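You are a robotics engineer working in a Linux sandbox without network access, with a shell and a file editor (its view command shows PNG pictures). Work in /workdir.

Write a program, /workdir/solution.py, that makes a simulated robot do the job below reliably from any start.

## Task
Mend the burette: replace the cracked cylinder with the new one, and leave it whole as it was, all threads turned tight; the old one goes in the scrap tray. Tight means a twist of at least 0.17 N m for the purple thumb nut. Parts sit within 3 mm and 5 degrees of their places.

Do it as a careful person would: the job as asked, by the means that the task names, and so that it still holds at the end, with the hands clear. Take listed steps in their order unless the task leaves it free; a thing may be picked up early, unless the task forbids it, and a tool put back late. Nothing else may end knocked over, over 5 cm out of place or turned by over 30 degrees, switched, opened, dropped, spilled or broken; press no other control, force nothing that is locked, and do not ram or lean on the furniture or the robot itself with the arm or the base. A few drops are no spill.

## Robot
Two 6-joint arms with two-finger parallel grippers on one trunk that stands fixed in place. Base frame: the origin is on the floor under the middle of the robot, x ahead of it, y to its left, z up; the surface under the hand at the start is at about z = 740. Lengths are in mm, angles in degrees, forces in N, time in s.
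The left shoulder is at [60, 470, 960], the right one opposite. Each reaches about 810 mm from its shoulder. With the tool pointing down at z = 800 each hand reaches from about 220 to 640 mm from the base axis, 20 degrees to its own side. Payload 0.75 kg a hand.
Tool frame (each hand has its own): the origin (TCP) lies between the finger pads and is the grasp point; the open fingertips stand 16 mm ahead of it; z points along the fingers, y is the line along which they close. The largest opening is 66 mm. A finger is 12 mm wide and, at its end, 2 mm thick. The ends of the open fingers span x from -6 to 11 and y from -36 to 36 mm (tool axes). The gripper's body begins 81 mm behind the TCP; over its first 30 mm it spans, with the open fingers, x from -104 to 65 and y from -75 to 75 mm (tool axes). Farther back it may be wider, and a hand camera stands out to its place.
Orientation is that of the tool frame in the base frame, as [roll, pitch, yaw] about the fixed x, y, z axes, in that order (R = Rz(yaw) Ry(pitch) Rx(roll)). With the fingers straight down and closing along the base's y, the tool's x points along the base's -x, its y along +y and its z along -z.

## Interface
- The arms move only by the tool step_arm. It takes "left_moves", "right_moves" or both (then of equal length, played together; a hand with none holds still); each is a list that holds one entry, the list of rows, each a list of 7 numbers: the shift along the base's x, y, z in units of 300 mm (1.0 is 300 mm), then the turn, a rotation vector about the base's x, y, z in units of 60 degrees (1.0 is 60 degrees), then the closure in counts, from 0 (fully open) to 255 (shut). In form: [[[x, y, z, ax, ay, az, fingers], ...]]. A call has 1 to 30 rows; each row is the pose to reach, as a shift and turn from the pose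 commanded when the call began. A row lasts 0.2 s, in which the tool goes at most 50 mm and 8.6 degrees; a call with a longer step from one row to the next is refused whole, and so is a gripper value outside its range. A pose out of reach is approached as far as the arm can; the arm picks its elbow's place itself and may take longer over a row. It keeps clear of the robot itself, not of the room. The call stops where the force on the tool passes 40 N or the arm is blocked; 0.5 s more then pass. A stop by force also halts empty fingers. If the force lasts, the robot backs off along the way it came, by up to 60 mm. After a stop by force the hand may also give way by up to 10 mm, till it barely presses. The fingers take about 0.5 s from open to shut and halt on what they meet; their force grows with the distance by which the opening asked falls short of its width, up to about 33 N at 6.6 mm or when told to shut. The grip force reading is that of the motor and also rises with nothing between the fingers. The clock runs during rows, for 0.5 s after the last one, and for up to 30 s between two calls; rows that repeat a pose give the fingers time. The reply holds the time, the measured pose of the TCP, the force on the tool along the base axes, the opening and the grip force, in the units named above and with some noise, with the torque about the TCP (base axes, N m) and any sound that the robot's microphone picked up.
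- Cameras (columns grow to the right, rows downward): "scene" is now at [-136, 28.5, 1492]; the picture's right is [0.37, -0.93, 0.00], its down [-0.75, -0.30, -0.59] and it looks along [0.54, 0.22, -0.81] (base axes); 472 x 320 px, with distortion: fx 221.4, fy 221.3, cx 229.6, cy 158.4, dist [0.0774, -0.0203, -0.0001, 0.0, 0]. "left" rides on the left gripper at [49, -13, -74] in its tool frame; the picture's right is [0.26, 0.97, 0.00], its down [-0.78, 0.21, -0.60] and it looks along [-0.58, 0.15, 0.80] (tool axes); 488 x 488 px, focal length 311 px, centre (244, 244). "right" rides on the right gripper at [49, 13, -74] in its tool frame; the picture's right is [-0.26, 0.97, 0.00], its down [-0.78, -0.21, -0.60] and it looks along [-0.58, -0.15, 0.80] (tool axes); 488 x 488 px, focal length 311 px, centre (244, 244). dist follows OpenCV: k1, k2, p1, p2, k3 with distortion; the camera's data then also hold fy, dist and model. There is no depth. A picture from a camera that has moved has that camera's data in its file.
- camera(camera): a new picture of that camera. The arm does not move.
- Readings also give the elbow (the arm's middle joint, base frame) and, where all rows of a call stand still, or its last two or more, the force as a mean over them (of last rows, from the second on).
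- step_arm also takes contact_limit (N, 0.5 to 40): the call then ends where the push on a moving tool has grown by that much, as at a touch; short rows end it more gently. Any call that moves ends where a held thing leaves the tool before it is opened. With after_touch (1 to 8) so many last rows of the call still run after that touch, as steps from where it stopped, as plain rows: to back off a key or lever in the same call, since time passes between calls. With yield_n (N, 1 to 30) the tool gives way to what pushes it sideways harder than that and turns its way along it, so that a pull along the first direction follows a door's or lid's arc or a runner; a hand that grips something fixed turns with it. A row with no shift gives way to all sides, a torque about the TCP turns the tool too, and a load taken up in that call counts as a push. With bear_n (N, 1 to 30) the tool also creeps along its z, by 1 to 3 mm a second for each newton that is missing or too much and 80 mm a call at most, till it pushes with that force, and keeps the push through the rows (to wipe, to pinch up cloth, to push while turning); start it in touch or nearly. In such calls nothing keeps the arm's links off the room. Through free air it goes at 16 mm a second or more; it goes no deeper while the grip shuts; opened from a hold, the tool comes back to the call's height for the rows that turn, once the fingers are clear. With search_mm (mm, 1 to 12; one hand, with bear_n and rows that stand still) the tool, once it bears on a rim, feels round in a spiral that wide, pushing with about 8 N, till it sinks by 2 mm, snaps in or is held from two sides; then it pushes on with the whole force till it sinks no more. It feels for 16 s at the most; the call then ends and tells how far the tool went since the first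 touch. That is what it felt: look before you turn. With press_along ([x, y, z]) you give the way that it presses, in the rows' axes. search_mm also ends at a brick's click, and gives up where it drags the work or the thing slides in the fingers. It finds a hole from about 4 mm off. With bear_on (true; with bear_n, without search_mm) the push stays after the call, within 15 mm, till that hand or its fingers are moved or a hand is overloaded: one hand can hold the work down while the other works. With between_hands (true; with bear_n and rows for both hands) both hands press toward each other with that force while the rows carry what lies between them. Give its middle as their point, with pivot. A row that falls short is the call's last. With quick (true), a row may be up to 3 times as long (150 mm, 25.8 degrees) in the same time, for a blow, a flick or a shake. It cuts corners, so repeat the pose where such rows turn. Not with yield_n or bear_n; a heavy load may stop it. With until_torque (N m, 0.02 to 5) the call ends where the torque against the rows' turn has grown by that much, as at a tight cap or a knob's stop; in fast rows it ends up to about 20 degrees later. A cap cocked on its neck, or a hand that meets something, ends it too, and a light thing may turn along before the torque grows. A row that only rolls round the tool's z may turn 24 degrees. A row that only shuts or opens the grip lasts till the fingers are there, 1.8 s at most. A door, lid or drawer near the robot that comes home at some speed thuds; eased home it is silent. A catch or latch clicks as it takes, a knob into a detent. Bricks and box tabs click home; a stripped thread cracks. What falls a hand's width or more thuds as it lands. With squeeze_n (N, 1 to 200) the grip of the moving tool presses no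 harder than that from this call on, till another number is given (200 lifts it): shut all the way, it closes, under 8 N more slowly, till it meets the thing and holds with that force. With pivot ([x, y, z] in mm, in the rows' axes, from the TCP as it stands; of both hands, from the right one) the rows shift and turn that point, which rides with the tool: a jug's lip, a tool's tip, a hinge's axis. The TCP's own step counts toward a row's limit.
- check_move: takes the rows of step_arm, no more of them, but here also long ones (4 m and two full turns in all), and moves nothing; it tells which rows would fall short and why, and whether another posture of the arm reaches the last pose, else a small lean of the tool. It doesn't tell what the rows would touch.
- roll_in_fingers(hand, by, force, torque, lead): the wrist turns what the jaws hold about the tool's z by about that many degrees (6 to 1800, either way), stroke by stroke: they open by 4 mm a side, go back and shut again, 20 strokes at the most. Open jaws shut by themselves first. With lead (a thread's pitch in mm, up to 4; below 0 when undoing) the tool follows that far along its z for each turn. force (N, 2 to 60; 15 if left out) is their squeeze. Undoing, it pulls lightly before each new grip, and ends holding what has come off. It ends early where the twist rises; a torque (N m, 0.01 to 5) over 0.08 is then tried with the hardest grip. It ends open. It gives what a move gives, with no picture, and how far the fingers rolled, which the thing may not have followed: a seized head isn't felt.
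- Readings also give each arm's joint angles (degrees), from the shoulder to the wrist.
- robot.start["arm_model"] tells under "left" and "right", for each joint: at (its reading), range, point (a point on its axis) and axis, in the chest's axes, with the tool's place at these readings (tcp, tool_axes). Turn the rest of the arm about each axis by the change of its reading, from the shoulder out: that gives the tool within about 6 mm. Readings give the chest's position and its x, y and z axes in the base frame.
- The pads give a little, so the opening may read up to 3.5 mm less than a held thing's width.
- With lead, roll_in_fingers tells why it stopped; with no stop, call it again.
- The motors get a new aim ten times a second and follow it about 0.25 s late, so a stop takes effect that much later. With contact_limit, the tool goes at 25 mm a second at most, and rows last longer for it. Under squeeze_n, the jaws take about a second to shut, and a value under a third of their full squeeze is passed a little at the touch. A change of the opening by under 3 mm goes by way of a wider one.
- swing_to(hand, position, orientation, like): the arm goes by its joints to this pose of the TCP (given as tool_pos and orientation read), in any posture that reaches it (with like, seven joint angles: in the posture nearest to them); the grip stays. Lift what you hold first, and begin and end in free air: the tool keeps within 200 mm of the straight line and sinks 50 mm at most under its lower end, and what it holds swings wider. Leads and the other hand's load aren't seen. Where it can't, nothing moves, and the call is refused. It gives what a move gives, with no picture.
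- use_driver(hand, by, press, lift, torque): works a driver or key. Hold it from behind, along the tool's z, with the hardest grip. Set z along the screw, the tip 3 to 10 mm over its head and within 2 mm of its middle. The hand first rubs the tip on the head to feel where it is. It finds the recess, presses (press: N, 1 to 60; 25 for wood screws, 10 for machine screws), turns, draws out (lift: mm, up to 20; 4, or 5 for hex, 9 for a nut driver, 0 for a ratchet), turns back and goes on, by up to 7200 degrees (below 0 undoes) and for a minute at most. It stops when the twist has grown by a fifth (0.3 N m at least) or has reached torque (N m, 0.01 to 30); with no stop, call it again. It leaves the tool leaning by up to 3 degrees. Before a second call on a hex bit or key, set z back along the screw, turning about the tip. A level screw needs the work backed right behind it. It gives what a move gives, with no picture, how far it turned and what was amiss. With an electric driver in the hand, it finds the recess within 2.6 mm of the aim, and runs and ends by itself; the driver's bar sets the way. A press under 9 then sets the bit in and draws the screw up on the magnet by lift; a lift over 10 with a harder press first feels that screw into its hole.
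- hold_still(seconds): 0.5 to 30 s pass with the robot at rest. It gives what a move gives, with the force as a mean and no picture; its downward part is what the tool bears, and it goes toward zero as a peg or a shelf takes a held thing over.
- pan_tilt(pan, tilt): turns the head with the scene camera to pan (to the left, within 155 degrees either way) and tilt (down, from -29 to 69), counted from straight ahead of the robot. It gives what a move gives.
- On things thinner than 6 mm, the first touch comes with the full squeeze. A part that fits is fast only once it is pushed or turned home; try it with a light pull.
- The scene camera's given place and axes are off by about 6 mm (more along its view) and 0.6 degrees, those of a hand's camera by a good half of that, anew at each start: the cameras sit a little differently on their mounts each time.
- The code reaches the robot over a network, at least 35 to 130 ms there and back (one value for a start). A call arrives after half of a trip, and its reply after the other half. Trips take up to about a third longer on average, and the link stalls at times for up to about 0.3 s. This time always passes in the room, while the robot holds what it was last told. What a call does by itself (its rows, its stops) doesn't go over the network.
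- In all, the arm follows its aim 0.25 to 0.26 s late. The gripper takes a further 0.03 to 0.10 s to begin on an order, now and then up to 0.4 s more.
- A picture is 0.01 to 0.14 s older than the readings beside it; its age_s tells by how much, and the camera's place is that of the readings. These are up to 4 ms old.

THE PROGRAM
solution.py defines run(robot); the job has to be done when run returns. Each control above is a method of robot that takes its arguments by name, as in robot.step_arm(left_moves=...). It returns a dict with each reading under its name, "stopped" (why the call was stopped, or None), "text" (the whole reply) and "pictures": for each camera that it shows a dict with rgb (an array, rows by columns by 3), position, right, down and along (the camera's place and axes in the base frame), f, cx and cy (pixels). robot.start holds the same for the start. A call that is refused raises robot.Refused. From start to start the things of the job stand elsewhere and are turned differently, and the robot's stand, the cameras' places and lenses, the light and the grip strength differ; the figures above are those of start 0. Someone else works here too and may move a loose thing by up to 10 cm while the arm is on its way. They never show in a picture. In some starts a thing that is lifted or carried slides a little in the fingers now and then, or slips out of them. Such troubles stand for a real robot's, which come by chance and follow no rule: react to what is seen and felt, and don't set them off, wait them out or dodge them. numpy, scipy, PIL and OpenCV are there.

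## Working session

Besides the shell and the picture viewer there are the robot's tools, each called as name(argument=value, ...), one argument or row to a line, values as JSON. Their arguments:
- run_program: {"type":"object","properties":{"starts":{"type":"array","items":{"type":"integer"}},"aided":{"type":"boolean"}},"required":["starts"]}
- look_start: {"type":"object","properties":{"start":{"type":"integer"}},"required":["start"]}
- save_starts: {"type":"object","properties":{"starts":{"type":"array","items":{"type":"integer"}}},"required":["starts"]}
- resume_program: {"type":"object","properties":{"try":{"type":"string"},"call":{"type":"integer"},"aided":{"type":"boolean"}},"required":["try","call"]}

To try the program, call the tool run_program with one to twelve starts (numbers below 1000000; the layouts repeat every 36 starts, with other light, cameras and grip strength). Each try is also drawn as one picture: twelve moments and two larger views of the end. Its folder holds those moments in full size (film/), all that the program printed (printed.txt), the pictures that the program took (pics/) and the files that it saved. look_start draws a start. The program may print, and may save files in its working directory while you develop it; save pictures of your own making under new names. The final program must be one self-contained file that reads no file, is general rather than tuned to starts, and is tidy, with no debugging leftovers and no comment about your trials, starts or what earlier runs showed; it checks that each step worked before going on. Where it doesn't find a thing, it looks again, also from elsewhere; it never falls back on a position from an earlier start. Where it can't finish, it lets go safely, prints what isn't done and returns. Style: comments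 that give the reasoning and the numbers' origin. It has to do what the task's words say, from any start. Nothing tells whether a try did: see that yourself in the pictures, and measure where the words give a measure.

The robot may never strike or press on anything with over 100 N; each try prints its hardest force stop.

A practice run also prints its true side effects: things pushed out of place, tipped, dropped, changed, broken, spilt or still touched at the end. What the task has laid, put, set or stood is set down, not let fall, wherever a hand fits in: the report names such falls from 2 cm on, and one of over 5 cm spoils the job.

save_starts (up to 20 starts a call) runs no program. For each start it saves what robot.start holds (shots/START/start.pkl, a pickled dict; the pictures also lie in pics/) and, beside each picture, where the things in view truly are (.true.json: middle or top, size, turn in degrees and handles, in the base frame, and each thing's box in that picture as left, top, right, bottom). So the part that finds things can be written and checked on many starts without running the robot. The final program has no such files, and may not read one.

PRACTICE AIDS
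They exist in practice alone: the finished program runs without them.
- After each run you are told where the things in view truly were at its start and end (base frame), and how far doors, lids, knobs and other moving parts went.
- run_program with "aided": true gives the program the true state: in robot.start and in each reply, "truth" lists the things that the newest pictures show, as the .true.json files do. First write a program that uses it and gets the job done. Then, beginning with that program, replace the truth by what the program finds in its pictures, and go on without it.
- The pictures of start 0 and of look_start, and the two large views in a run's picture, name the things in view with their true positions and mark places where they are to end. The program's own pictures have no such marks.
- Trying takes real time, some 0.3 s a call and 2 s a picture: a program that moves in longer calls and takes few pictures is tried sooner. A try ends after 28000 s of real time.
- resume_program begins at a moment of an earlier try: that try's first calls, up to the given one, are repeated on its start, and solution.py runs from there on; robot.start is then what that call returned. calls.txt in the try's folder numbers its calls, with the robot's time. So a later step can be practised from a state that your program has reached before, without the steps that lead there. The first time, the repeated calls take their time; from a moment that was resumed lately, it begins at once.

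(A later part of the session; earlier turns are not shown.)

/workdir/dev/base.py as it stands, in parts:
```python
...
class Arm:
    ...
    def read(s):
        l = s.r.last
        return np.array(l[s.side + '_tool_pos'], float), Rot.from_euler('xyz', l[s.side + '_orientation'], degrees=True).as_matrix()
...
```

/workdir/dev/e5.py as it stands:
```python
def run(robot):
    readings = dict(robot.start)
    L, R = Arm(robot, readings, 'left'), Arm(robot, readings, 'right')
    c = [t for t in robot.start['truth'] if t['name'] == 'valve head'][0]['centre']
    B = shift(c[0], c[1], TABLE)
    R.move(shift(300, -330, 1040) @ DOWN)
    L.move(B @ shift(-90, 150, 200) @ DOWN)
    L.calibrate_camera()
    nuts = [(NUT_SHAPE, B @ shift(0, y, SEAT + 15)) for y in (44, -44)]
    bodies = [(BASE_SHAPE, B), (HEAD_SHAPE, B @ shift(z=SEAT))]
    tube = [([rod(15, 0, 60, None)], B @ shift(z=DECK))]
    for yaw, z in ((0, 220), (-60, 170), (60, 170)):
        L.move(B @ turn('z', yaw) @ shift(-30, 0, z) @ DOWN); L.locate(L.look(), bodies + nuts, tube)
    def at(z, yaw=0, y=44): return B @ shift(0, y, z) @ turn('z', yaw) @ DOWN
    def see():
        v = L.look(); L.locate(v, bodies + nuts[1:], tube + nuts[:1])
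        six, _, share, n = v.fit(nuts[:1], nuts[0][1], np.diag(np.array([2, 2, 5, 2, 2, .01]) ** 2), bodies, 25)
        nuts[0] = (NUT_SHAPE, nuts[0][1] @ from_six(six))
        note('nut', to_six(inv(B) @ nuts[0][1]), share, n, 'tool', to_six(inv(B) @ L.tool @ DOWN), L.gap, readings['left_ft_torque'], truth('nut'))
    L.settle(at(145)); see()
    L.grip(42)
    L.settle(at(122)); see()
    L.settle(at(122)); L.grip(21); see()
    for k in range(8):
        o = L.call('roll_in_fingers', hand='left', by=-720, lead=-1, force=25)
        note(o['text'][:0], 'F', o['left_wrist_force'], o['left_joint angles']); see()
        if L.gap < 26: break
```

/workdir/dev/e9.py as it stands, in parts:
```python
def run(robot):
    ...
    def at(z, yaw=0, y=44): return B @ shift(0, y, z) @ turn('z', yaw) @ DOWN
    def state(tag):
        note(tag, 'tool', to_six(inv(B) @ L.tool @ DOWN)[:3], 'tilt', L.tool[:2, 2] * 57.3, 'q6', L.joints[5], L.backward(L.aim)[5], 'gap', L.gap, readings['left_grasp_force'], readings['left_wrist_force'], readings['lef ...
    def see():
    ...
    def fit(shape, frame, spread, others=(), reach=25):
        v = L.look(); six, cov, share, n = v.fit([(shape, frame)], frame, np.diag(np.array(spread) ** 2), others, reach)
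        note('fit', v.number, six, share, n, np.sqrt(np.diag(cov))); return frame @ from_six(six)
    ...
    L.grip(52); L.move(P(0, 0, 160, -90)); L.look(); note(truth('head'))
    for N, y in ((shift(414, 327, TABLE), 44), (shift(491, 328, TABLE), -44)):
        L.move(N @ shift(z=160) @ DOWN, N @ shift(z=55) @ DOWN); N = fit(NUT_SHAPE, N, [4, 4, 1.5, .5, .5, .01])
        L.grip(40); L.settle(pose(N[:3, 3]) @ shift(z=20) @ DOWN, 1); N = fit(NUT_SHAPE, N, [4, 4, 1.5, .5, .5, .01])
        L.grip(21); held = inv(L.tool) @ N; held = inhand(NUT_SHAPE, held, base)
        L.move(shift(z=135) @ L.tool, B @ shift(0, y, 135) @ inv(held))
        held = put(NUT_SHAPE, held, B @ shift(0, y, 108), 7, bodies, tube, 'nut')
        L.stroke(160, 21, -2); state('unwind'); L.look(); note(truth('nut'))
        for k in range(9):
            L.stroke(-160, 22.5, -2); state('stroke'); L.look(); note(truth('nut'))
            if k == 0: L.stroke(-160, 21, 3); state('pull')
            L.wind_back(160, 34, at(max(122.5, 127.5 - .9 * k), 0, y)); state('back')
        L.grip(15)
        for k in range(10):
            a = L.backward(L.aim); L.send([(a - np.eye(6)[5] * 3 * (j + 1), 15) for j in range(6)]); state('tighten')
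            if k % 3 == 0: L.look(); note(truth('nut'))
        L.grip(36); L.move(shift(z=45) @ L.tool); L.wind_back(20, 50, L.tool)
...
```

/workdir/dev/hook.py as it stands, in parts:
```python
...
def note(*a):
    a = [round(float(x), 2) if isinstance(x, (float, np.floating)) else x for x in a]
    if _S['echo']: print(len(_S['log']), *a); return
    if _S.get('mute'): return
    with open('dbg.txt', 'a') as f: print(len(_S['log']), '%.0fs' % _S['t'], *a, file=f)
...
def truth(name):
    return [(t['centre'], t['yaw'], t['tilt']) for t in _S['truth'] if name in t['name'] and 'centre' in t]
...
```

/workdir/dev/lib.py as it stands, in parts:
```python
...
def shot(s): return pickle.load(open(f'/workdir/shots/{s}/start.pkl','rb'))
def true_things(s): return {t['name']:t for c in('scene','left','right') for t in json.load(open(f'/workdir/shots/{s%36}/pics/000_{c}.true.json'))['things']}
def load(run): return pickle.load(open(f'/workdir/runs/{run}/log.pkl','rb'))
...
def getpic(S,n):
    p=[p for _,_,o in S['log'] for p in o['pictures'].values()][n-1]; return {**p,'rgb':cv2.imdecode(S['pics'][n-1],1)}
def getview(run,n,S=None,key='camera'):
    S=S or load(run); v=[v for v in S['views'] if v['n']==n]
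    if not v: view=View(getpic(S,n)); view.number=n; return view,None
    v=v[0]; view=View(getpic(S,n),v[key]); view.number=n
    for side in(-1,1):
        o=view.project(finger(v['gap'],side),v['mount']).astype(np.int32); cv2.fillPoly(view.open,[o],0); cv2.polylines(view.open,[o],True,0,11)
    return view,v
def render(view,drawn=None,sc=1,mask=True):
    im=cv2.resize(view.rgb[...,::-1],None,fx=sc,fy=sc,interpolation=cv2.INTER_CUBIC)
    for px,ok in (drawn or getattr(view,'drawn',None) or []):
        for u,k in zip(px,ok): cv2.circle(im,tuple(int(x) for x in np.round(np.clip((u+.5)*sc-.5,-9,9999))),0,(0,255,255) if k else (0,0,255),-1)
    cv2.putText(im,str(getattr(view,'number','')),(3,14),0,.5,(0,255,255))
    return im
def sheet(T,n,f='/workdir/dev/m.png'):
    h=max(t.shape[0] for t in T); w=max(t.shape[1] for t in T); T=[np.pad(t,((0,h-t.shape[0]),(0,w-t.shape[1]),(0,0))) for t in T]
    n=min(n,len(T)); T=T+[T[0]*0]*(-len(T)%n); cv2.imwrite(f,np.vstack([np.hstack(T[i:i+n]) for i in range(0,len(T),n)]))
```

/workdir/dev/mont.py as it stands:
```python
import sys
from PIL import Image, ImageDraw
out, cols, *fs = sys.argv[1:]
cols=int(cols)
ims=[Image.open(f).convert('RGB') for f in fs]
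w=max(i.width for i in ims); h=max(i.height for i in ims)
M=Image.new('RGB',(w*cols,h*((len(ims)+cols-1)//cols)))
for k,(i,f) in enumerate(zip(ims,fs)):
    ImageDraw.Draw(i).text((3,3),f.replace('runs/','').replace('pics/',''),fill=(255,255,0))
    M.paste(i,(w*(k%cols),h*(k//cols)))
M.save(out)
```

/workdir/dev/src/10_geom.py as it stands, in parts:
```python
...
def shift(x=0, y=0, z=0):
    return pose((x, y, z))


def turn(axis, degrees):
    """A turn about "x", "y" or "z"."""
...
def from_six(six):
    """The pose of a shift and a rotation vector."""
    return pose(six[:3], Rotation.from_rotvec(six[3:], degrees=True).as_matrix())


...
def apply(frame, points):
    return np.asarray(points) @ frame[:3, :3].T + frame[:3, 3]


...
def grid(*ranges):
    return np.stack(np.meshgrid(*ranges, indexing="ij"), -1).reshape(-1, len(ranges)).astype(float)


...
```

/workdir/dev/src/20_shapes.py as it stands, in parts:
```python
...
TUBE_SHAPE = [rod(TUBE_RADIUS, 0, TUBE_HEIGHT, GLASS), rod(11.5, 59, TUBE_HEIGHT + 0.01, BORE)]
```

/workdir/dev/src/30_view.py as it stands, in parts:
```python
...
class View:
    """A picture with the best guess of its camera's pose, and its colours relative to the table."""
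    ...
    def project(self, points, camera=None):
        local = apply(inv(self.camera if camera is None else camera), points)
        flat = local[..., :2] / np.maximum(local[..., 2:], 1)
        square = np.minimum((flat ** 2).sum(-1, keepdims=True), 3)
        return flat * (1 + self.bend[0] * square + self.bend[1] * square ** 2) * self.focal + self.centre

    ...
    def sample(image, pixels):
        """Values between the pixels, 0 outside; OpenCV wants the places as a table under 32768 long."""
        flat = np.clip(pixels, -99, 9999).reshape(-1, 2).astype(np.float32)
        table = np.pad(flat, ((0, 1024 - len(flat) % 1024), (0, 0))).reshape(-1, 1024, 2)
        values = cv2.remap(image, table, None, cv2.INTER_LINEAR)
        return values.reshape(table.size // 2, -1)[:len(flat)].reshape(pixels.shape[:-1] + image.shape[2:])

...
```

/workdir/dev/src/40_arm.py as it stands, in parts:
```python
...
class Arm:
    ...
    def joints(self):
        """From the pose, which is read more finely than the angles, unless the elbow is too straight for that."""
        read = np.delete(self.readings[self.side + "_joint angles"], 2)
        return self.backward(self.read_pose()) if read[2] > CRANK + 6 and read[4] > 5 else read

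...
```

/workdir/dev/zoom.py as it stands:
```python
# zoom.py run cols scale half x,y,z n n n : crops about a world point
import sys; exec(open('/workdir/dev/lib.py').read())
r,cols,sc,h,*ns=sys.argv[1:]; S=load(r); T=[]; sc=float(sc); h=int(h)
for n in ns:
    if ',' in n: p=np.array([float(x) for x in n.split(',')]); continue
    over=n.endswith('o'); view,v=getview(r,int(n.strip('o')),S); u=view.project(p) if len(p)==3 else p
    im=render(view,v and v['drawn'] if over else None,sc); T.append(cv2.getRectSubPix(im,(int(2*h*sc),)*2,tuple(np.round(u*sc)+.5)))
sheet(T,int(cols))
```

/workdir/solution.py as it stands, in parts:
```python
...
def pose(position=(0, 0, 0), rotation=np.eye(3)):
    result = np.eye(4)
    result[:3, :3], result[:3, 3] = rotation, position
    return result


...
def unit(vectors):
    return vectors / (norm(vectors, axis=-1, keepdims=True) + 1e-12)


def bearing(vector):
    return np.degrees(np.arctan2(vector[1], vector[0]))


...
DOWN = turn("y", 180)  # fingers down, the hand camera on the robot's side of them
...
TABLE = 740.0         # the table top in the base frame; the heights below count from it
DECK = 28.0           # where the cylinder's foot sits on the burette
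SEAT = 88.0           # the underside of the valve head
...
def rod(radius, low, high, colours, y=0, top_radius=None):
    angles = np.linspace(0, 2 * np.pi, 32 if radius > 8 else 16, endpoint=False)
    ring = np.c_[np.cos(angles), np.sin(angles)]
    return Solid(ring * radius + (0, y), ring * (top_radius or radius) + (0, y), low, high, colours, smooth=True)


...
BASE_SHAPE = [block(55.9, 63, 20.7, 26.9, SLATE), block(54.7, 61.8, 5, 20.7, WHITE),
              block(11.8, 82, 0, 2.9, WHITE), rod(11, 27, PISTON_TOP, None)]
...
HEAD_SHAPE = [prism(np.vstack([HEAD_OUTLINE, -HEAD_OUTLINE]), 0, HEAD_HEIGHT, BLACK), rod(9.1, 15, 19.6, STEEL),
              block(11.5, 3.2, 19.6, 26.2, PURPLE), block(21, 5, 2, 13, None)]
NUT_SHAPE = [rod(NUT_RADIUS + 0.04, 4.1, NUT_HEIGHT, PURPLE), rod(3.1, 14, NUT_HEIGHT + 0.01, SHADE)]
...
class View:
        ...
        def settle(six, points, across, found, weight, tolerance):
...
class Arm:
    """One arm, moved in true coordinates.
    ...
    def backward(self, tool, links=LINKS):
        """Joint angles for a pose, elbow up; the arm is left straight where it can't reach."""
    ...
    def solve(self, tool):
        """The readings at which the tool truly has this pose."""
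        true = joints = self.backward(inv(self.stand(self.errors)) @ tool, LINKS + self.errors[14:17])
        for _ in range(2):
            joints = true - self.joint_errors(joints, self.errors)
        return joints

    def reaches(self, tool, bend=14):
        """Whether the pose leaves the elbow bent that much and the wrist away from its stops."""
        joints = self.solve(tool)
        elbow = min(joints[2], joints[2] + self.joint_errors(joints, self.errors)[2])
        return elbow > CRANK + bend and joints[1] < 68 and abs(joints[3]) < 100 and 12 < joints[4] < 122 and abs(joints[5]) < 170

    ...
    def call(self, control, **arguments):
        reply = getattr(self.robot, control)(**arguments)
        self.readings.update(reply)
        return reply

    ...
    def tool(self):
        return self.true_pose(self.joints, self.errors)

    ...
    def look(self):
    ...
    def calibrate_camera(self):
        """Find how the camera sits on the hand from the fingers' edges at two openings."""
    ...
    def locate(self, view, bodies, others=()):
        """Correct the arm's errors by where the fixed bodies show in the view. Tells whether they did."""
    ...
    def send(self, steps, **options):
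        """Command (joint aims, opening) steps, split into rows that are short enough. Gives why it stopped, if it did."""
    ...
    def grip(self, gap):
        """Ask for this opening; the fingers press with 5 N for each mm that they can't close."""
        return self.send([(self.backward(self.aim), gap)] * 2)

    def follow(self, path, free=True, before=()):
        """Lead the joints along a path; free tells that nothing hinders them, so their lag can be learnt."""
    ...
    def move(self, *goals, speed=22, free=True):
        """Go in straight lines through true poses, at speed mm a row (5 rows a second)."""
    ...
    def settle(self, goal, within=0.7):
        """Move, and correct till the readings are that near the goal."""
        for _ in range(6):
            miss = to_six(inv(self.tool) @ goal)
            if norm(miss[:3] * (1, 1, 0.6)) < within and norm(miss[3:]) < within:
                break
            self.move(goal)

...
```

```bash
cd /workdir && ls runs | tail -1; cat runs/015*/dbg.txt | awk '$1>168' | grep -v "follow\|locate\|back" | cut -c1-190 | sed 's/ sd \[.*//; s/  */ /g'
```

```text
015_start0
183 400s fit 55 [ 0.07 -0.2 -0.12 0.26 0.04 -0. ] 0.79 145 [0.15 0.13 0.33 0.14 0.15 0.01]
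186 403s fit 56 [ 0.05 -0.28 -0.96 0.06 -0.01 -0. ] 0.87 222 [0.1 0.08 0.13 0.09 0.1 0.01]
188 405s inhand 57 [ 0.51 0.19 -0.28 -0.05 0.1 -0.05] 0.87 158 [0.1 0.06 0.16 0.11 0.11 0.58] at [ -89.38 -119.81 -0.86 0.61 0.02 50.11]
191 413s inhand 58 [-0.04 0. -0.02 0.04 -0.08 -0.01] 0.82 130 [0.13 0.07 0.2 0.15 0.16 0.59] at [ 0.54 -1. 63.79 -0.24 0.05 -0.21]
194 416s inhand 59 [ 0.05 0.05 0.02 0.02 0.09 -0.03] 0.81 132 [0.13 0.07 0.2 0.15 0.16 0.59] at [-0.05 0.56 56.83 0.05 0.13 -0.03]
195 418s put tool [ -0.61 1.08 102.63] tilt [ 0.01 -0.19] q6 -53.61 -53.58 gap 29.1 19.8 [-4.8, 4.2, -4.3] [-0.16, -0.36, -0.01]
195 418s part [-0.54 0.43 18.94 0.07 -0.1 -0.36] 21 [([449.0, 170.0, 817.0], -91.0, 0)]
196 418s inhand 60 [-0.05 -0.04 -0.02 0.01 0.02 -0.04] 0.87 148 [0.12 0.06 0.18 0.14 0.14 0.58] at [-0.68 0.26 47.05 0.06 -0.07 -0.33]
196 418s [([449.0, 170.0, 817.0], -91.0, 0)]
197 422s put tool [ 0.1 0.06 83.89] tilt [-0.08 -0.47] q6 -53.6 -53.62 gap 29.1 20.0 [0.9, -0.4, 1.3] [0.07, 0.28, 0.01]
197 422s part [ 0.03 -0.9 0.22 -0.19 0.01 -0.12] -2 [([450.0, 169.0, 798.0], -90.0, 0)]
198 422s inhand 61 [ 0.08 0.01 0.02 0.03 0.3 -0.03] 0.86 156 [0.11 0.06 0.18 0.14 0.13 0.59] at [ 0.08 -0.3 28.32 0.13 0. -0.06]
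198 422s [([450.0, 169.0, 798.0], -90.0, 0)]
201 425s [([450.0, 169.0, 798.0], -90.0, 0)]
204 430s fit 63 [-0.91 0.61 1.23 -0.04 -0.18 0.13] 0.79 221 [0.11 0.12 0.2 0.17 0.39 0.09]
206 432s fit 64 [-0.22 -0.11 -0.63 -0. -0.46 -0.05] 0.65 257 [0.07 0.06 0.08 0.09 0.24 0.06]
208 434s inhand 65 [-0.09 0.45 -0.07 -0.08 0.13 0.14] 0.67 245 [0.05 0.04 0.08 0.26 0.09 0.06] at [-128.66 97.43 0.67 0.08 -0.73 -0.06]
211 440s inhand 66 [-0.04 0.04 0.15 0.09 0.01 -0.01] 0.67 241 [0.04 0.03 0.07 0.26 0.09 0.05] at [ -1.05 -0.59 121.78 0.07 0.14 -0.24]
218 449s inhand 67 [ 0.01 -0. -0.03 0.09 -0.01 0. ] 0.66 236 [0.04 0.03 0.07 0.26 0.09 0.05] at [ 1.03 0.26 117.79 -0.04 -0.08 -0.02]
220 452s put tool [ -0.16 0.73 130.03] tilt [-0.29 0.02] q6 -52.6 -52.68 gap 35.6 32.6 [4.0, -3.5, -1.7] [0.13, 0.11, 0.03]
220 452s part [-0.12 0.3 21.8 0.07 0.01 -0.07] 22 [([450.0, 170.0, 863.0], -90.0, 0)]
221 452s inhand 68 [-0.03 0.03 -0.04 0.19 0.05 -0.01] 0.69 246 [0.04 0.03 0.07 0.27 0.09 0.05] at [ 0.03 0.17 109.76 0.11 0.2 -0.07]
221 452s [([450.0, 170.0, 863.0], -90.0, 0)]
222 456s put tool [ 0.83 0.54 108.07] tilt [ 0.06 -0.05] q6 -52.58 -52.61 gap 35.6 33.2 [-2.1, 1.5, -1.7] [-0.18, -0.15, -0.03]
222 456s part [ 0.98 0.06 -0.12 0.05 -0.14 -0.13] -2 [([451.0, 170.0, 842.0], -90.0, 0)]
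223 456s inhand 69 [-0.01 -0.05 0.1 -0.18 -0.06 -0.01] 0.72 255 [0.04 0.03 0.07 0.25 0.1 0.05] at [ 0.82 0.03 87.92 -0.03 -0.33 -0.09]
223 456s [([451.0, 170.0, 842.0], -90.0, 0)]
226 459s [([451.0, 170.0, 841.0], -90.0, 0)]
228 465s fit 71 [-0.72 1.17 -0.03 0.05 -0.05 0. ] 1.0 102 [0.19 0.13 0.43 0.44 0.4 0.01]
232 469s fit 72 [-0.05 0.28 -0.45 -0.1 0.11 -0. ] 0.92 124 [0.17 0.11 0.23 0.4 0.34 0.01]
234 470s inhand 73 [-0.36 -0.94 -0.15 -0.06 0.34 -0.01] 0.99 90 [0.17 0.09 0.29 0.49 0.46 0.59] at [-36.47 157.52 -0.32 0.02 0.41 0.01]
237 476s inhand 74 [ 0.02 -0.04 0.21 0.04 0.71 0.02] 0.91 80 [0.2 0.09 0.32 0.51 0.56 0.59] at [ -0.62 43.57 123.1 -0.05 0.04 0.02]
239 478s inhand 75 [ 0.08 -0.04 -0.11 0.01 0.14 0.02] 0.92 83 [0.19 0.09 0.31 0.51 0.55 0.59] at [ -0.14 44.14 116.97 0.03 0.12 -0.03]
240 480s put tool [ -1.24 44.41 129.45] tilt [ 1.18 -0.07] q6 33.3 33.21 gap 23.9 12.9 [-3.5, 1.9, -2.5] [0.07, 0.0, 0.01]
240 480s part [-0.78 0.46 1.93 -0.05 -0.09 0.03] 2 [([450.0, 214.0, 857.0], -142.0, 1), ([491.0, 328.0, 747.0], -148.0, 0)]
241 480s inhand 76 [ 0.06 0.01 -0.07 0.02 0.16 0.01] 0.92 84 [0.18 0.09 0.3 0.51 0.54 0.59] at [ -0.94 44.38 110.07 -0.09 0.03 0.03]
241 480s [([450.0, 214.0, 858.0], -142.0, 1), ([491.0, 328.0, 747.0], -148.0, 0)]
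242 482s put tool [ -1.22 43.73 128.51] tilt [ 1.22 -0.08] q6 33.26 33.3 gap 23.9 13.2 [-4.6, 3.4, 0.7] [-0.09, -0.17, -0.04]
242 482s part [-0.83 -0.22 1.07 -0.08 0.03 -0.07] -2 [([450.0, 214.0, 856.0], -142.0, 0), ([491.0, 328.0, 747.0], -148.0, 0)]
243 482s inhand 77 [-0.07 0.12 0.2 -0.12 0.25 0.03] 0.88 80 [0.18 0.09 0.31 0.52 0.57 0.59] at [ -0.83 43.99 108.85 0.03 0.25 -0.07]
243 482s [([450.0, 214.0, 856.0], -142.0, 0), ([491.0, 328.0, 747.0], -148.0, 0)]
244 484s unwind tool [ -2.02 44.3 125.03] tilt [1.02 0.04] q6 158.21 160.0 gap 24.4 18.0 [-0.3, 0.6, 4.0] [0.09, 0.06, -0.24]
245 484s [([450.0, 214.0, 856.0], -140.0, 0), ([491.0, 328.0, 747.0], -148.0, 0)]
246 488s stroke tool [ -1.99 43.92 123.14] tilt [ 1.18 -0.06] q6 -159.29 -160.0 gap 24.4 7.6 [-4.1, 2.2, 6.3] [-0.11, -0.16, 0.01]
247 488s [([450.0, 214.0, 855.0], -97.0, 0), ([491.0, 328.0, 747.0], -148.0, 0)]
248 490s pull tool [ -2.19 43.81 123.03] tilt [ 1.11 -0.04] q6 -159.79 -160.0 gap 23.9 15.8 [-2.7, 1.0, -15.1] [-0.07, -0.27, -0.04]
250 499s stroke tool [ -1.36 43.82 125.78] tilt [-0.25 0.12] q6 -159.18 -160.0 gap 23.9 7.1 [-4.1, 2.1, 6.7] [0.25, 0.09, 0.02]
251 499s [([450.0, 214.0, 855.0], -55.0, 0), ([491.0, 328.0, 747.0], -148.0, 0)]
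253 508s stroke tool [ -0.69 43.74 122.67] tilt [-0.33 0.06] q6 -159.78 -160.0 gap 23.9 6.1 [-2.0, 1.3, 3.9] [0.28, 0.22, 0.05]
254 508s [([450.0, 214.0, 854.0], 5.0, 0), ([491.0, 328.0, 747.0], -148.0, 0)]
256 517s stroke tool [ -0.82 43.74 123.46] tilt [-0.24 0.13] q6 -159.29 -160.0 gap 24.4 9.2 [-0.6, 0.3, 6.2] [0.23, 0.22, 0.02]
257 517s [([450.0, 214.0, 853.0], 52.0, 0), ([491.0, 328.0, 747.0], -148.0, 0)]
259 526s stroke tool [ -0.5 43.88 124.14] tilt [ 0.09 -0.15] q6 -158.94 -160.0 gap 23.9 5.0 [-2.3, 0.5, 4.8] [0.1, 0.23, 0.09]
260 526s [([450.0, 214.0, 852.0], 96.0, 0), ([491.0, 328.0, 747.0], -148.0, 0)]
262 535s stroke tool [ -0.57 44.07 121.58] tilt [-0.05 -0. ] q6 -159.41 -160.0 gap 24.2 9.5 [-5.8, 3.8, 2.4] [0.2, 0.02, 0.0]
263 535s [([450.0, 214.0, 851.0], 143.0, 0), ([491.0, 328.0, 747.0], -148.0, 0)]
265 544s stroke tool [ -0.65 43.88 119.87] tilt [-0.08 -0.01] q6 -158.9 -160.0 gap 23.9 5.1 [-1.1, 0.3, 4.0] [0.11, 0.08, 0.04]
266 544s [([450.0, 214.0, 850.0], -175.0, 0), ([491.0, 328.0, 747.0], -148.0, 0)]
268 551s REPLY step_arm stopped in row 7 (left hand): the held thing left the tool; the commanded pose is now the measured one {'stopped in row 7 (left hand)': 'the held thing left the tool;
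268 551s stroke tool [ -6.54 33.61 120.78] tilt [-0.61 -0.72] q6 98.71 98.71 gap 25.7 0.5 [-2.0, 1.6, -0.1] [0.16, 0.25, 0.05]
269 551s [([450.0, 214.0, 850.0], 165.0, 0), ([491.0, 328.0, 747.0], -148.0, 0)]
271 559s REPLY step_arm stopped in row 16 (left hand): the held thing left the tool; the commanded pose is now the measured one {'stopped in row 16 (left hand)': 'the held thing left the too
271 559s stroke tool [ 3.97 43.1 119.5 ] tilt [ 0.34 -0.5 ] q6 -159.25 -159.43 gap 23.4 1.6 [-3.8, 1.7, 0.1] [-0.05, -0.28, -0.03]
272 559s [([450.0, 214.0, 850.0], 111.0, 0), ([491.0, 328.0, 747.0], -148.0, 0)]
273 562s REPLY step_arm stopped in row 11 (left hand): the force on the tool passed its limit at 64 N (the readings are from after the stop); the commanded pose is now the measured one {'sto
273 562s real 218.36 cpu 9.82 pics 87
```

```bash
cd /workdir && python3 - <<'EOF'
s=open('dev/e9.py').read()
s=s.replace("for k in range(9):","for k in range(7):")
s=s[:s.index("        L.grip(15)")]+'''        L.settle(at(122, bearing(-L.tool[:, 0]), y)); L.grip(10); state('grip')
        for k in range(26):
            a = L.backward(L.aim); stop = L.send([(a - np.eye(6)[5] * 5 * min(j + 1, 2), 10) for j in range(5)]); state('tighten')
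            note({k: v for k, v in readings.items() if 'mean' in k})
            if k % 3 == 0: L.look(); note(truth('nut')[0])
            if stop or norm(L.tool[:2, 3] - at(0, 0, y)[:2, 3]) > 4: break
        L.look(); note(truth('nut')[0])
        return
REPLAY = ('015_start0', 266)
'''
open('dev/e10.py','w').write(s)
EOF
cat dev/src/*.py dev/e10.py dev/hook.py > solution.py; python3 dev/zoom.py 015_start0 3 3 70 361,49,770 50 51 52 53 54 55
```

```text
(no output)
```

resume_program(
  try="015_start0",
  call=266,
  aided=true,
)

```text
start 0: the program ran to its end; ended at 578 s after 17 calls; force stops 0; side effects: pb nut0 is still touched; picture: runs/016_start0/film.png
truly, at the start (base frame, mm): new cylinder middle [361.0, 49.0, 770.0], turned -40.0 degrees; valve head middle [450.0, 170.0, 841.0], turned -90.0 degrees; purple thumb nut middle [450.0, 214.0, 850.0], turned -90.0 degrees; purple thumb nut middle [450.0, 126.0, 850.0], turned -90.0 degrees; cracked cylinder middle [450.0, 170.0, 798.0], turned -90.0 degrees; scrap top [570.0, 68.0, 744.0], turned 89.0 degrees; scrap tray middle [570.0, 68.0, 754.0], turned 89.0 degrees
truly, at the end (base frame, mm): new cylinder middle [450.0, 169.0, 798.0], turned -91.0 degrees; valve head middle [450.0, 170.0, 841.0], turned -90.0 degrees; purple thumb nut middle [450.0, 214.0, 850.0], turned 129.0 degrees; purple thumb nut middle [491.0, 328.0, 747.0], turned -148.0 degrees; cracked cylinder middle [321.0, 108.0, 770.0], turned -90.0 degrees; scrap top [570.0, 68.0, 744.0], turned 89.0 degrees; scrap tray middle [570.0, 68.0, 754.0], turned 89.0 degrees; burette leaflet middle [767.0, 116.0, 873.0], turned -98.0 degrees; folded purple works t-shirt middle [457.0, 655.0, 769.0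], turned -89.0 degrees
```

```bash
cd /workdir && cat runs/016*/dbg.txt | awk '$1>266' | grep -v "follow\|locate\|back" | cut -c1-190 | sed 's/ sd \[.*//; s/  */ /g' | awk '!/mean/ || c++<2'
```

```text
270 562s grip tool [ -0.66 42.77 121.82] tilt [-0.05 -0.17] q6 159.81 159.9 gap 23.9 32.9 [5.1, -4.2, 0.0] [-0.02, 0.18, -0.02]
271 564s tighten tool [ -0.87 42.66 121.81] tilt [-0.06 -0.12] q6 150.48 149.9 gap 23.9 33.2 [2.6, -3.3, -0.1] [-0.05, 0.17, 0.1]
271 564s {'left_mean force': [2.83, -3.06, 0.09], 'right_mean force': [0.07, 0.05, 0.06]}
272 564s ([450.0, 214.0, 850.0], 176.0, 0)
273 566s tighten tool [ -1.08 42.56 121.8 ] tilt [-0.08 -0.1 ] q6 140.43 139.9 gap 23.9 32.4 [6.8, -6.4, 1.2] [0.29, 0.36, 0.15]
273 566s {'left_mean force': [2.27, -3.24, -0.22], 'right_mean force': [-0.01, 0.04, 0.17]}
274 568s tighten tool [ -1.48 42.44 121.79] tilt [-0.19 -0.08] q6 130.44 129.9 gap 23.9 32.8 [3.3, -4.2, -1.0] [0.29, 0.22, 0.17]
275 569s tighten tool [ -1.69 42.34 121.88] tilt [-0.14 -0.04] q6 121.04 119.9 gap 23.9 33.4 [-5.4, 1.9, -0.8] [-0.18, -0.41, 0.27]
276 569s ([450.0, 214.0, 850.0], 147.0, 0)
277 571s tighten tool [ -1.88 42.23 121.79] tilt [-0.19 -0.08] q6 111.01 109.9 gap 23.9 32.4 [-1.6, -0.7, 0.1] [0.09, -0.15, 0.3]
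278 572s tighten tool [ -2.27 41.62 122.01] tilt [-0.34 -0.19] q6 100.76 99.9 gap 23.4 33.4 [-2.5, -1.5, 0.1] [0.16, -0.11, 0.14]
279 574s tighten tool [ -2.29 42.02 122.09] tilt [-0.3 -0.08] q6 91.32 89.9 gap 23.1 33.3 [-8.6, 4.7, 0.3] [-0.23, -0.33, 0.35]
280 574s ([450.0, 214.0, 850.0], 136.0, 0)
281 576s tighten tool [ -2.76 41.81 122. ] tilt [-0.47 -0.19] q6 81.2 79.9 gap 23.4 32.8 [-2.1, -1.5, 1.9] [0.1, -0.13, 0.34]
282 578s tighten tool [ -4.36 41.16 121.88] tilt [-0.8 -0.2] q6 71.59 69.9 gap 23.1 32.7 [-4.9, -0.9, 2.3] [0.0, -0.16, 0.37]
283 578s ([450.0, 214.0, 850.0], 129.0, 0)
283 578s real 54.57 cpu 9.96 pics 89
```

View /workdir/dev/m.png

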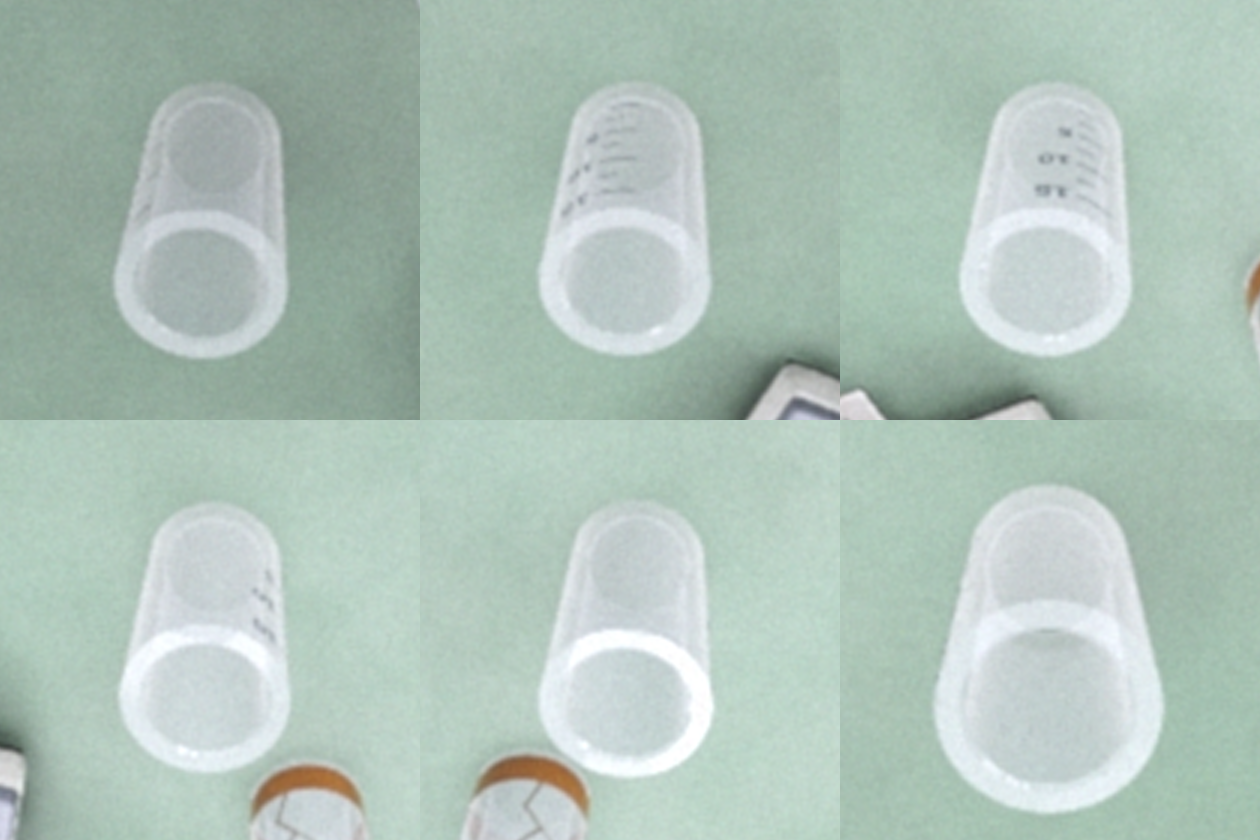

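```bash
cd /workdir && cat > dev/an14.py <<'EOF'
exec(open('/workdir/dev/lib.py').read())
for s in range(36):
    t=true_things(s); b=np.array(t['valve head']['centre'][:2]); c=np.array(t['new cylinder']['centre'][:2]); y=np.array(t['scrap tray']['centre'][:2]); l=t['burette leaflet']
    a=np.radians(l['yaw']+90); n=np.array([np.cos(a),np.sin(a)]); foot=np.array(l['centre'][:2])-n*96.5; m=np.array([-n[1],n[0]])
    d=lambda p:'%4d/%4d'%((foot-p)@n,(p-foot)@m); r=lambda p:'L%3d R%3d'%(norm(p-(60,470)),norm(p-(60,-470)))
    print('%2d'%s,'B',b.astype(int),r(b),d(b),'| C %4d %4d'%tuple(c),r(c),d(c),'yaw%5d'%t['new cylinder']['yaw'],'| T %4d %4d'%tuple(y),r(y),d(y),'| CB %3d CT %3d TB %3d'%(norm(c-b),norm(c-y),norm(y-b)))
print(l); print(sorted({k for s in range(36) for k in true_things(s)}))
EOF
python3 dev/an14.py; python3 dev/mont.py dev/m.png 3 shots/{1,9,11,15,19,29}/pics/000_scene.png
```

```text
Traceback (most recent call last):
  File "/workdir/dev/an14.py", line 3, in <module>
    t=true_things(s); b=np.array(t['valve head']['centre'][:2]); c=np.array(t['new cylinder']['centre'][:2]); y=np.array(t['scrap tray']['centre'][:2]); l=t['burette leaflet']
                                                                                                                                                           ~^^^^^^^^^^^^^^^^^^^
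KeyError: 'burette leaflet'
```

View /workdir/dev/m.png

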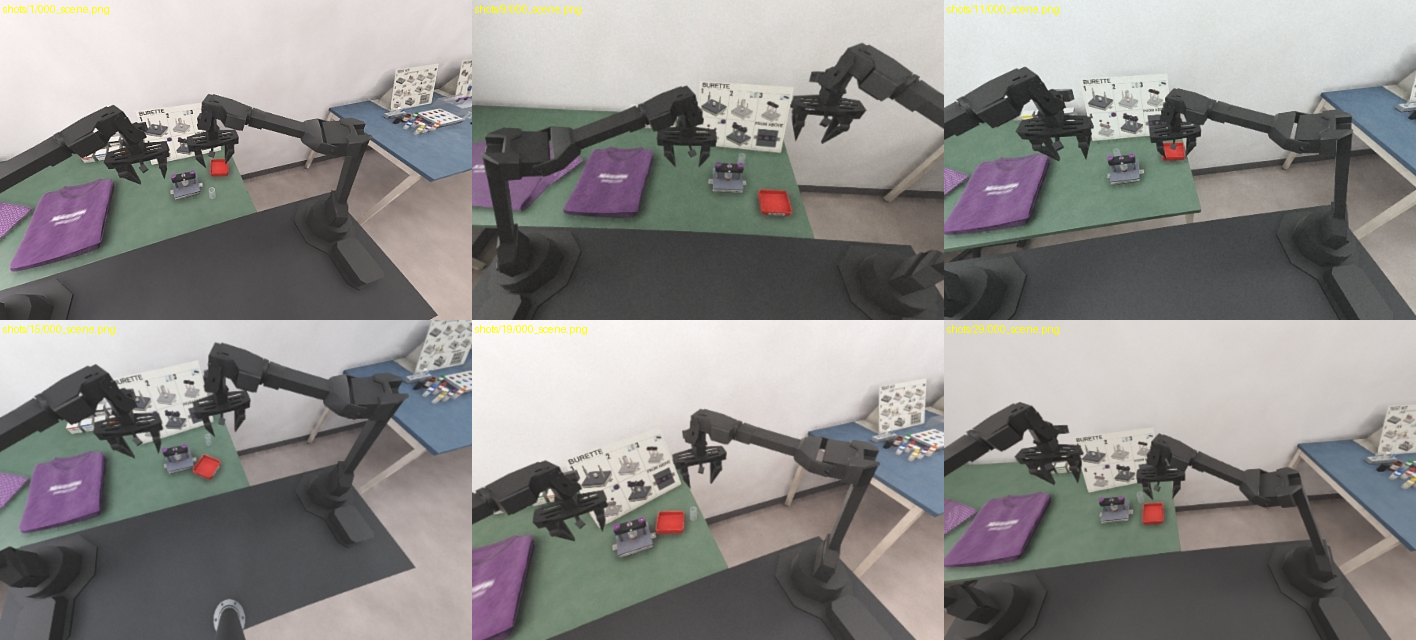

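```bash
cd /workdir && sed -i "s/l=t\['burette leaflet'\]/l=t.get('burette leaflet',dict(yaw=-90,centre=[1500,0]))/" dev/an14.py && python3 dev/an14.py
```

```text
 0 B [450 170] L492 R749  953/ 170 | C  361   49 L517 R599 1042/  49 yaw  -40 | T  570   68 L649 R741  833/  68 | CB 150 CT 209 TB 157
 1 B [450  20] L595 R626  953/  20 | C  362  -96 L641 R480 1041/ -96 yaw  -20 | T  530 -177 L799 R553  873/-177 | CB 145 CT 186 TB 212
 2 B [500 170] L532 R776  903/ 170 | C  469  -81 L686 R564  934/ -81 yaw -156 | T  434   20 L585 R616  969/  20 | CB 252 CT 106 TB 163
 3 B [450 120] L524 R707  175/  -1 | C  375  179 L428 R721  258/  44 yaw   80 | T  389  -32 L600 R547  212/-161 | CB  95 CT 211 TB 163
 4 B [450  20] L595 R626  115/  -7 | C  345  105 L463 R641  229/  66 yaw  -72 | T  391 -125 L680 R478  159/-157 | CB 135 CT 234 TB 156
 5 B [450 120] L524 R707  953/ 120 | C  466  -73 L678 R567  937/ -73 yaw  120 | T  350  -60 L604 R502 1053/ -60 | CB 193 CT 116 TB 205
 6 B [450 170] L492 R749  953/ 170 | C  580   91 L643 R764  823/  91 yaw  -65 | T  392   25 L555 R596 1011/  25 | CB 152 CT 199 TB 156
 7 B [450 120] L524 R707  953/ 120 | C  605  -57 L758 R683  798/ -57 yaw    4 | T  383  -19 L586 R554 1020/ -19 | CB 235 CT 225 TB 154
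 8 B [450 170] L492 R749  953/ 170 | C  487  274 L469 R857  916/ 274 yaw   83 | T  425  -13 L605 R584  978/ -13 | CB 110 CT 293 TB 184
 9 B [450 -80] L674 R551  953/ -80 | C  557 -146 L791 R593  846/-146 yaw    6 | T  350 -260 L785 R358 1053/-260 | CB 125 CT 236 TB 205
10 B [450 120] L524 R707  131/ -15 | C  566 -100 L762 R626   35/-244 yaw -141 | T  409  -65 L638 R534  188/-195 | CB 248 CT 160 TB 189
11 B [500 120] L562 R736  903/ 120 | C  597  154 L623 R823  806/ 154 yaw  170 | T  596 -113 L791 R644  807/-113 | CB 102 CT 267 TB 252
12 B [500 170] L532 R776  903/ 170 | C  558   13 L675 R693  845/  13 yaw   91 | T  400  -10 L588 R572 1003/ -10 | CB 167 CT 159 TB 205
13 B [450 170] L492 R749  953/ 170 | C  435  292 L415 R849  968/ 292 yaw   89 | T  350  -10 L560 R543 1053/ -10 | CB 122 CT 313 TB 205
14 B [450 170] L492 R749  953/ 170 | C  524  133 L573 R760  879/ 133 yaw   24 | T  350  -10 L560 R543 1053/ -10 | CB  82 CT 225 TB 205
15 B [450  70] L558 R666  953/  70 | C  536  -98 L741 R604  867/ -98 yaw -139 | T  377  -55 L613 R522 1026/ -55 | CB 188 CT 164 TB 144
16 B [450  70] L558 R666  196/ -62 | C  431  -48 L637 R561  199/-181 yaw  137 | T  529 -112 L747 R590   93/-231 | CB 119 CT 117 TB 198
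17 B [450 120] L524 R707  953/ 120 | C  376 -116 L665 R474 1027/-116 yaw  159 | T  367    8 L554 R568 1036/   8 | CB 247 CT 124 TB 139
18 B [500 170] L532 R776  104/  90 | C  325  230 L357 R748  266/ 179 yaw   43 | T  447   35 L582 R636  180/ -33 | CB 185 CT 230 TB 145
19 B [450  20] L595 R626  953/  20 | C  478 -234 L818 R480  925/-234 yaw  153 | T  480 -134 L735 R537  923/-134 | CB 255 CT 100 TB 156
20 B [450 120] L524 R707   72/ -88 | C  443  -89 L677 R540   76/-298 yaw  -92 | T  350  -60 L604 R502  169/-270 | CB 209 CT  97 TB 205
21 B [450 170] L492 R749  953/ 170 | C  543  304 L510 R912  860/ 304 yaw   32 | T  528  -53 L701 R626  875/ -53 | CB 163 CT 357 TB 236
22 B [450 120] L524 R707  953/ 120 | C  557   16 L673 R695  846/  16 yaw   44 | T  350  -60 L604 R502 1053/ -60 | CB 149 CT 220 TB 205
23 B [450 170] L492 R749  953/ 170 | C  571  -27 L712 R676  832/ -27 yaw  114 | T  461  -20 L633 R602  942/ -20 | CB 231 CT 110 TB 190
24 B [450 120] L524 R707  170/  67 | C  453 -116 L705 R528  200/-166 yaw   58 | T  350  -60 L604 R502  294/ -96 | CB 236 CT 117 TB 205
25 B [450  20] L595 R626  953/  20 | C  559 -136 L785 R600  844/-136 yaw   12 | T  350 -160 L693 R424 1053/-160 | CB 190 CT 210 TB 205
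26 B [450  20] L595 R626  953/  20 | C  400  142 L472 R700 1003/ 142 yaw   99 | T  392 -113 L670 R487 1011/-113 | CB 131 CT 255 TB 145
27 B [500 170] L532 R776  903/ 170 | C  446   13 L598 R618  957/  13 yaw  139 | T  581  -65 L746 R659  822/ -65 | CB 166 CT 155 TB 248
28 B [450 170] L492 R749  185/  -1 | C  538   -3 L672 R668   80/-164 yaw  117 | T  390   11 L565 R583  228/-165 | CB 194 CT 148 TB 169
29 B [450 220] L463 R792  953/ 220 | C  515   98 L587 R727  888/  98 yaw  -30 | T  417   34 L563 R617  986/  34 | CB 138 CT 117 TB 188
30 B [450 170] L492 R749  953/ 170 | C  354  121 L456 R660 1049/ 121 yaw  -40 | T  350  -10 L560 R543 1053/ -10 | CB 107 CT 131 TB 205
31 B [450 120] L524 R707  953/ 120 | C  489 -134 L740 R544  914/-134 yaw   93 | T  415  -34 L616 R562  988/ -34 | CB 256 CT 124 TB 157
32 B [500 120] L562 R736  903/ 120 | C  558  235 L550 R863  845/ 235 yaw  141 | T  400  -60 L629 R532 1003/ -60 | CB 128 CT 334 TB 205
33 B [450  20] L595 R626  953/  20 | C  500 -185 L789 R524  903/-185 yaw   85 | T  383 -129 L680 R469 1020/-129 | CB 211 CT 129 TB 163
34 B [450 120] L524 R707  148/  89 | C  521 -101 L733 R590  101/-138 yaw  -19 | T  404  -43 L617 R548  211/ -68 | CB 232 CT 130 TB 169
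35 B [450  20] L595 R626  115/  75 | C  316  -55 L584 R487  267/  53 yaw  -67 | T  350 -160 L693 R424  273/ -57 | CB 153 CT 110 TB 205
{'name': 'burette leaflet', 'centre': [675.0, 26.0, 873.0], 'size': [420.0, 193.0, 265.0], 'yaw': -69.0, 'tilt': 0, 'foot_top_z': [740.0, 1005.0], 'box': [278, 160, 488, 453]}
['burette leaflet', 'cracked cylinder', 'folded purple works t-shirt', 'new cylinder', 'purple thumb nut', 'scrap', 'scrap tray', 'valve head']
```

```bash
cd /workdir && cat > dev/an15.py <<'EOF'
exec(open('/workdir/dev/lib.py').read())
S=load('015_start0'); C=shift(361,49,740)@turn('z',50); T=[]
for n in (51,52):
    view,v=getview('',n,S)
    six,_,sh,c=view.fit([(TUBE_SHAPE,C)],C,np.diag(np.array([4,4,1,.3,.3,.01])**2)); F=C@from_six(six); print(six,sh)
    g=grid(np.arange(60,0,-.2),np.arange(-90,90,.5)); a=np.radians(g[:,1]+180)
    im=view.sample(view.rgb.astype(np.float32),view.project(apply(F,np.c_[15*np.cos(a),15*np.sin(a),g[:,0]]))).reshape(300,360,3)
    T.append(np.clip((im[...,::-1]-100)*2,0,255).astype(np.uint8).copy())
view,v=getview('',39,S); F=shift(450,170,768)
im=view.sample(view.rgb.astype(np.float32),view.project(apply(F,np.c_[15*np.cos(a),15*np.sin(a),g[:,0]]))).reshape(300,360,3); T.append(np.clip((im[...,::-1]-70)*2,0,255).astype(np.uint8).copy())
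for t in T:
    for k in range(0,360,40): cv2.line(t,(k+20,0),(k+20,5),(0,0,255)); cv2.putText(t,str(k//2-80),(k+10,16),0,.3,(0,0,255))
    for k in range(0,300,50): cv2.line(t,(0,k),(5,k),(0,0,255)); cv2.putText(t,str(60-k//5),(6,k+3),0,.3,(0,0,255))
# leaflet
for s in (3,20,35):
    st=shot(s); l=true_things(s)['burette leaflet']; view=View(st['pictures']['scene']); F=shift(*l['centre'][:2],740)@turn('z',l['yaw']+90)@shift(x=-96.5)
    im=render(view,None,3)
    for p,col in [((x,y,z),col) for y in(-210,210) for x,z,col in((0,0,(0,0,255)),(70,265,(255,0,0)),(135,265,(0,0,255)),(193,265,(0,160,0)))]:
        cv2.circle(im,tuple(np.round((view.project(apply(F,p))+.5)*3).astype(int).tolist()),2,col,-1)
    T.append(cv2.getRectSubPix(im,(380,300),tuple(view.project(apply(F,(60,0,130)))*3)))
sheet(T,3)
import glob
for r in sorted(glob.glob('runs/006*')):
    L=pickle.load(open(glob.glob(r+'/*.pkl')[0],'rb')); L=L['log'] if isinstance(L,dict) else L
    out=[]
    for e in L:
        o=[x for x in (e if isinstance(e,(tuple,list)) else [e,*e.values()]) if isinstance(x,dict) and 'left_joint angles' in x]
        for side in ('left','right'):
            if o and o[0][side+'_joint angles'][3]<32: out.append((round(o[0][side+'_joint angles'][3]),round(norm(o[0][side+'_wrist_force']))))
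    print(r,sorted(out)[::max(1,len(out)//14)], max([b for a,b in out]+[0]))
EOF
python3 dev/an15.py
```

```text
[-0.63  0.32 -0.01  0.13 -0.02  0.  ] 0.8169014084507042
[-0.64  0.1  -0.06  0.06  0.01 -0.  ] 0.795774647887324
runs/006_start1 [] 0
runs/006_start15 [] 0
runs/006_start16 [] 0
runs/006_start19 [] 0
runs/006_start25 [] 0
runs/006_start33 [] 0
```

View /workdir/dev/m.png

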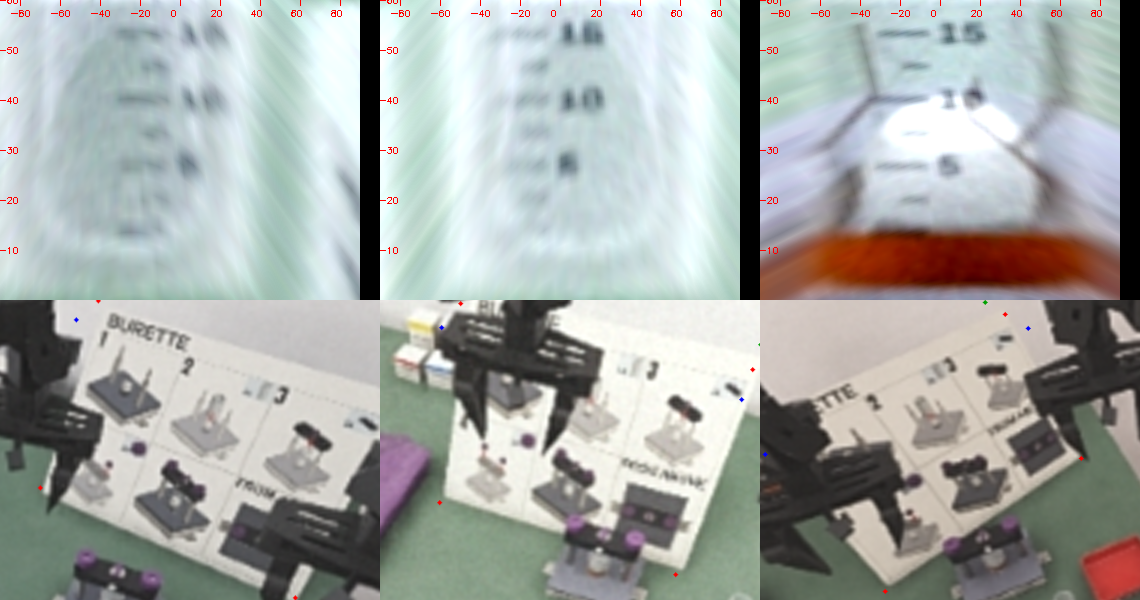

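```bash
cd /workdir && cat > dev/e11.py <<'EOF'
SIGHT = unit(np.array([-20, 0, 60]) - np.array([49, 0, -74]))
def within_reach(arm, tool, pivot):
    out = unit((tool[:3, 3] - arm.shoulder) * (1, 1, 0))
    for lean in range(0, 50, 1):
        t = pose(pivot) @ from_six(np.r_[0, 0, 0, out[1] * lean, -out[0] * lean, 0]) @ pose(-pivot) @ tool
        if arm.reaches(t, 20): return t
def vantage(arm, point, distance, yaw):
    cam = arm.mount[:3, 3]
    return within_reach(arm, pose(point) @ turn('z', yaw) @ DOWN @ pose(-cam - distance * unit((-20, 0, 60) - cam)), np.array(point))
def run(robot):
    readings = dict(robot.start)
    L, R = Arm(robot, readings, 'left'), Arm(robot, readings, 'right')
    c = [t for t in robot.start['truth'] if t['name'] == 'valve head'][0]['centre']
    B = shift(c[0], c[1], TABLE)
    for a in (L, R): a.move(shift(290, -400 * a.mirror, 1040) @ DOWN, speed=40)
    L.call('pan_tilt', pan=5, tilt=52); L.call('camera', camera='scene')
    others = [(NUT_SHAPE, B @ shift(0, y, SEAT + 15)) for y in (44, -44)] + [(HEAD_SHAPE, B @ shift(z=SEAT)), ([rod(15, 0, 60, None)], B @ shift(z=DECK))]
    for a in ((L, R) if c[1] > 0 else (R,)):
        first = True
        for p, d, yaw in (((0, 0, 50), 290, 0), ((0, 0, 50), 230, 60 * a.mirror), ((0, -170, 0), 330, 0), ((-30, 130, 0), 330, -60)) if a is L or c[1] < 0 else (((0, 0, 50), 290, 30), ((0, -200, 0), 330, 60)):
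            t = vantage(a, apply(B, p), d, yaw)
            if t is None: note('no vantage'); continue
            a.follow([a.solve(t)])
            if first: a.calibrate_camera(); first = False
            a.locate(a.look(), [(BASE_SHAPE, B)], others)
        a.follow([a.solve(shift(290, -400 * a.mirror, 1040) @ DOWN)])
EOF
cat dev/src/*.py dev/e11.py dev/hook.py > solution.py
```

```text
(no output)
```

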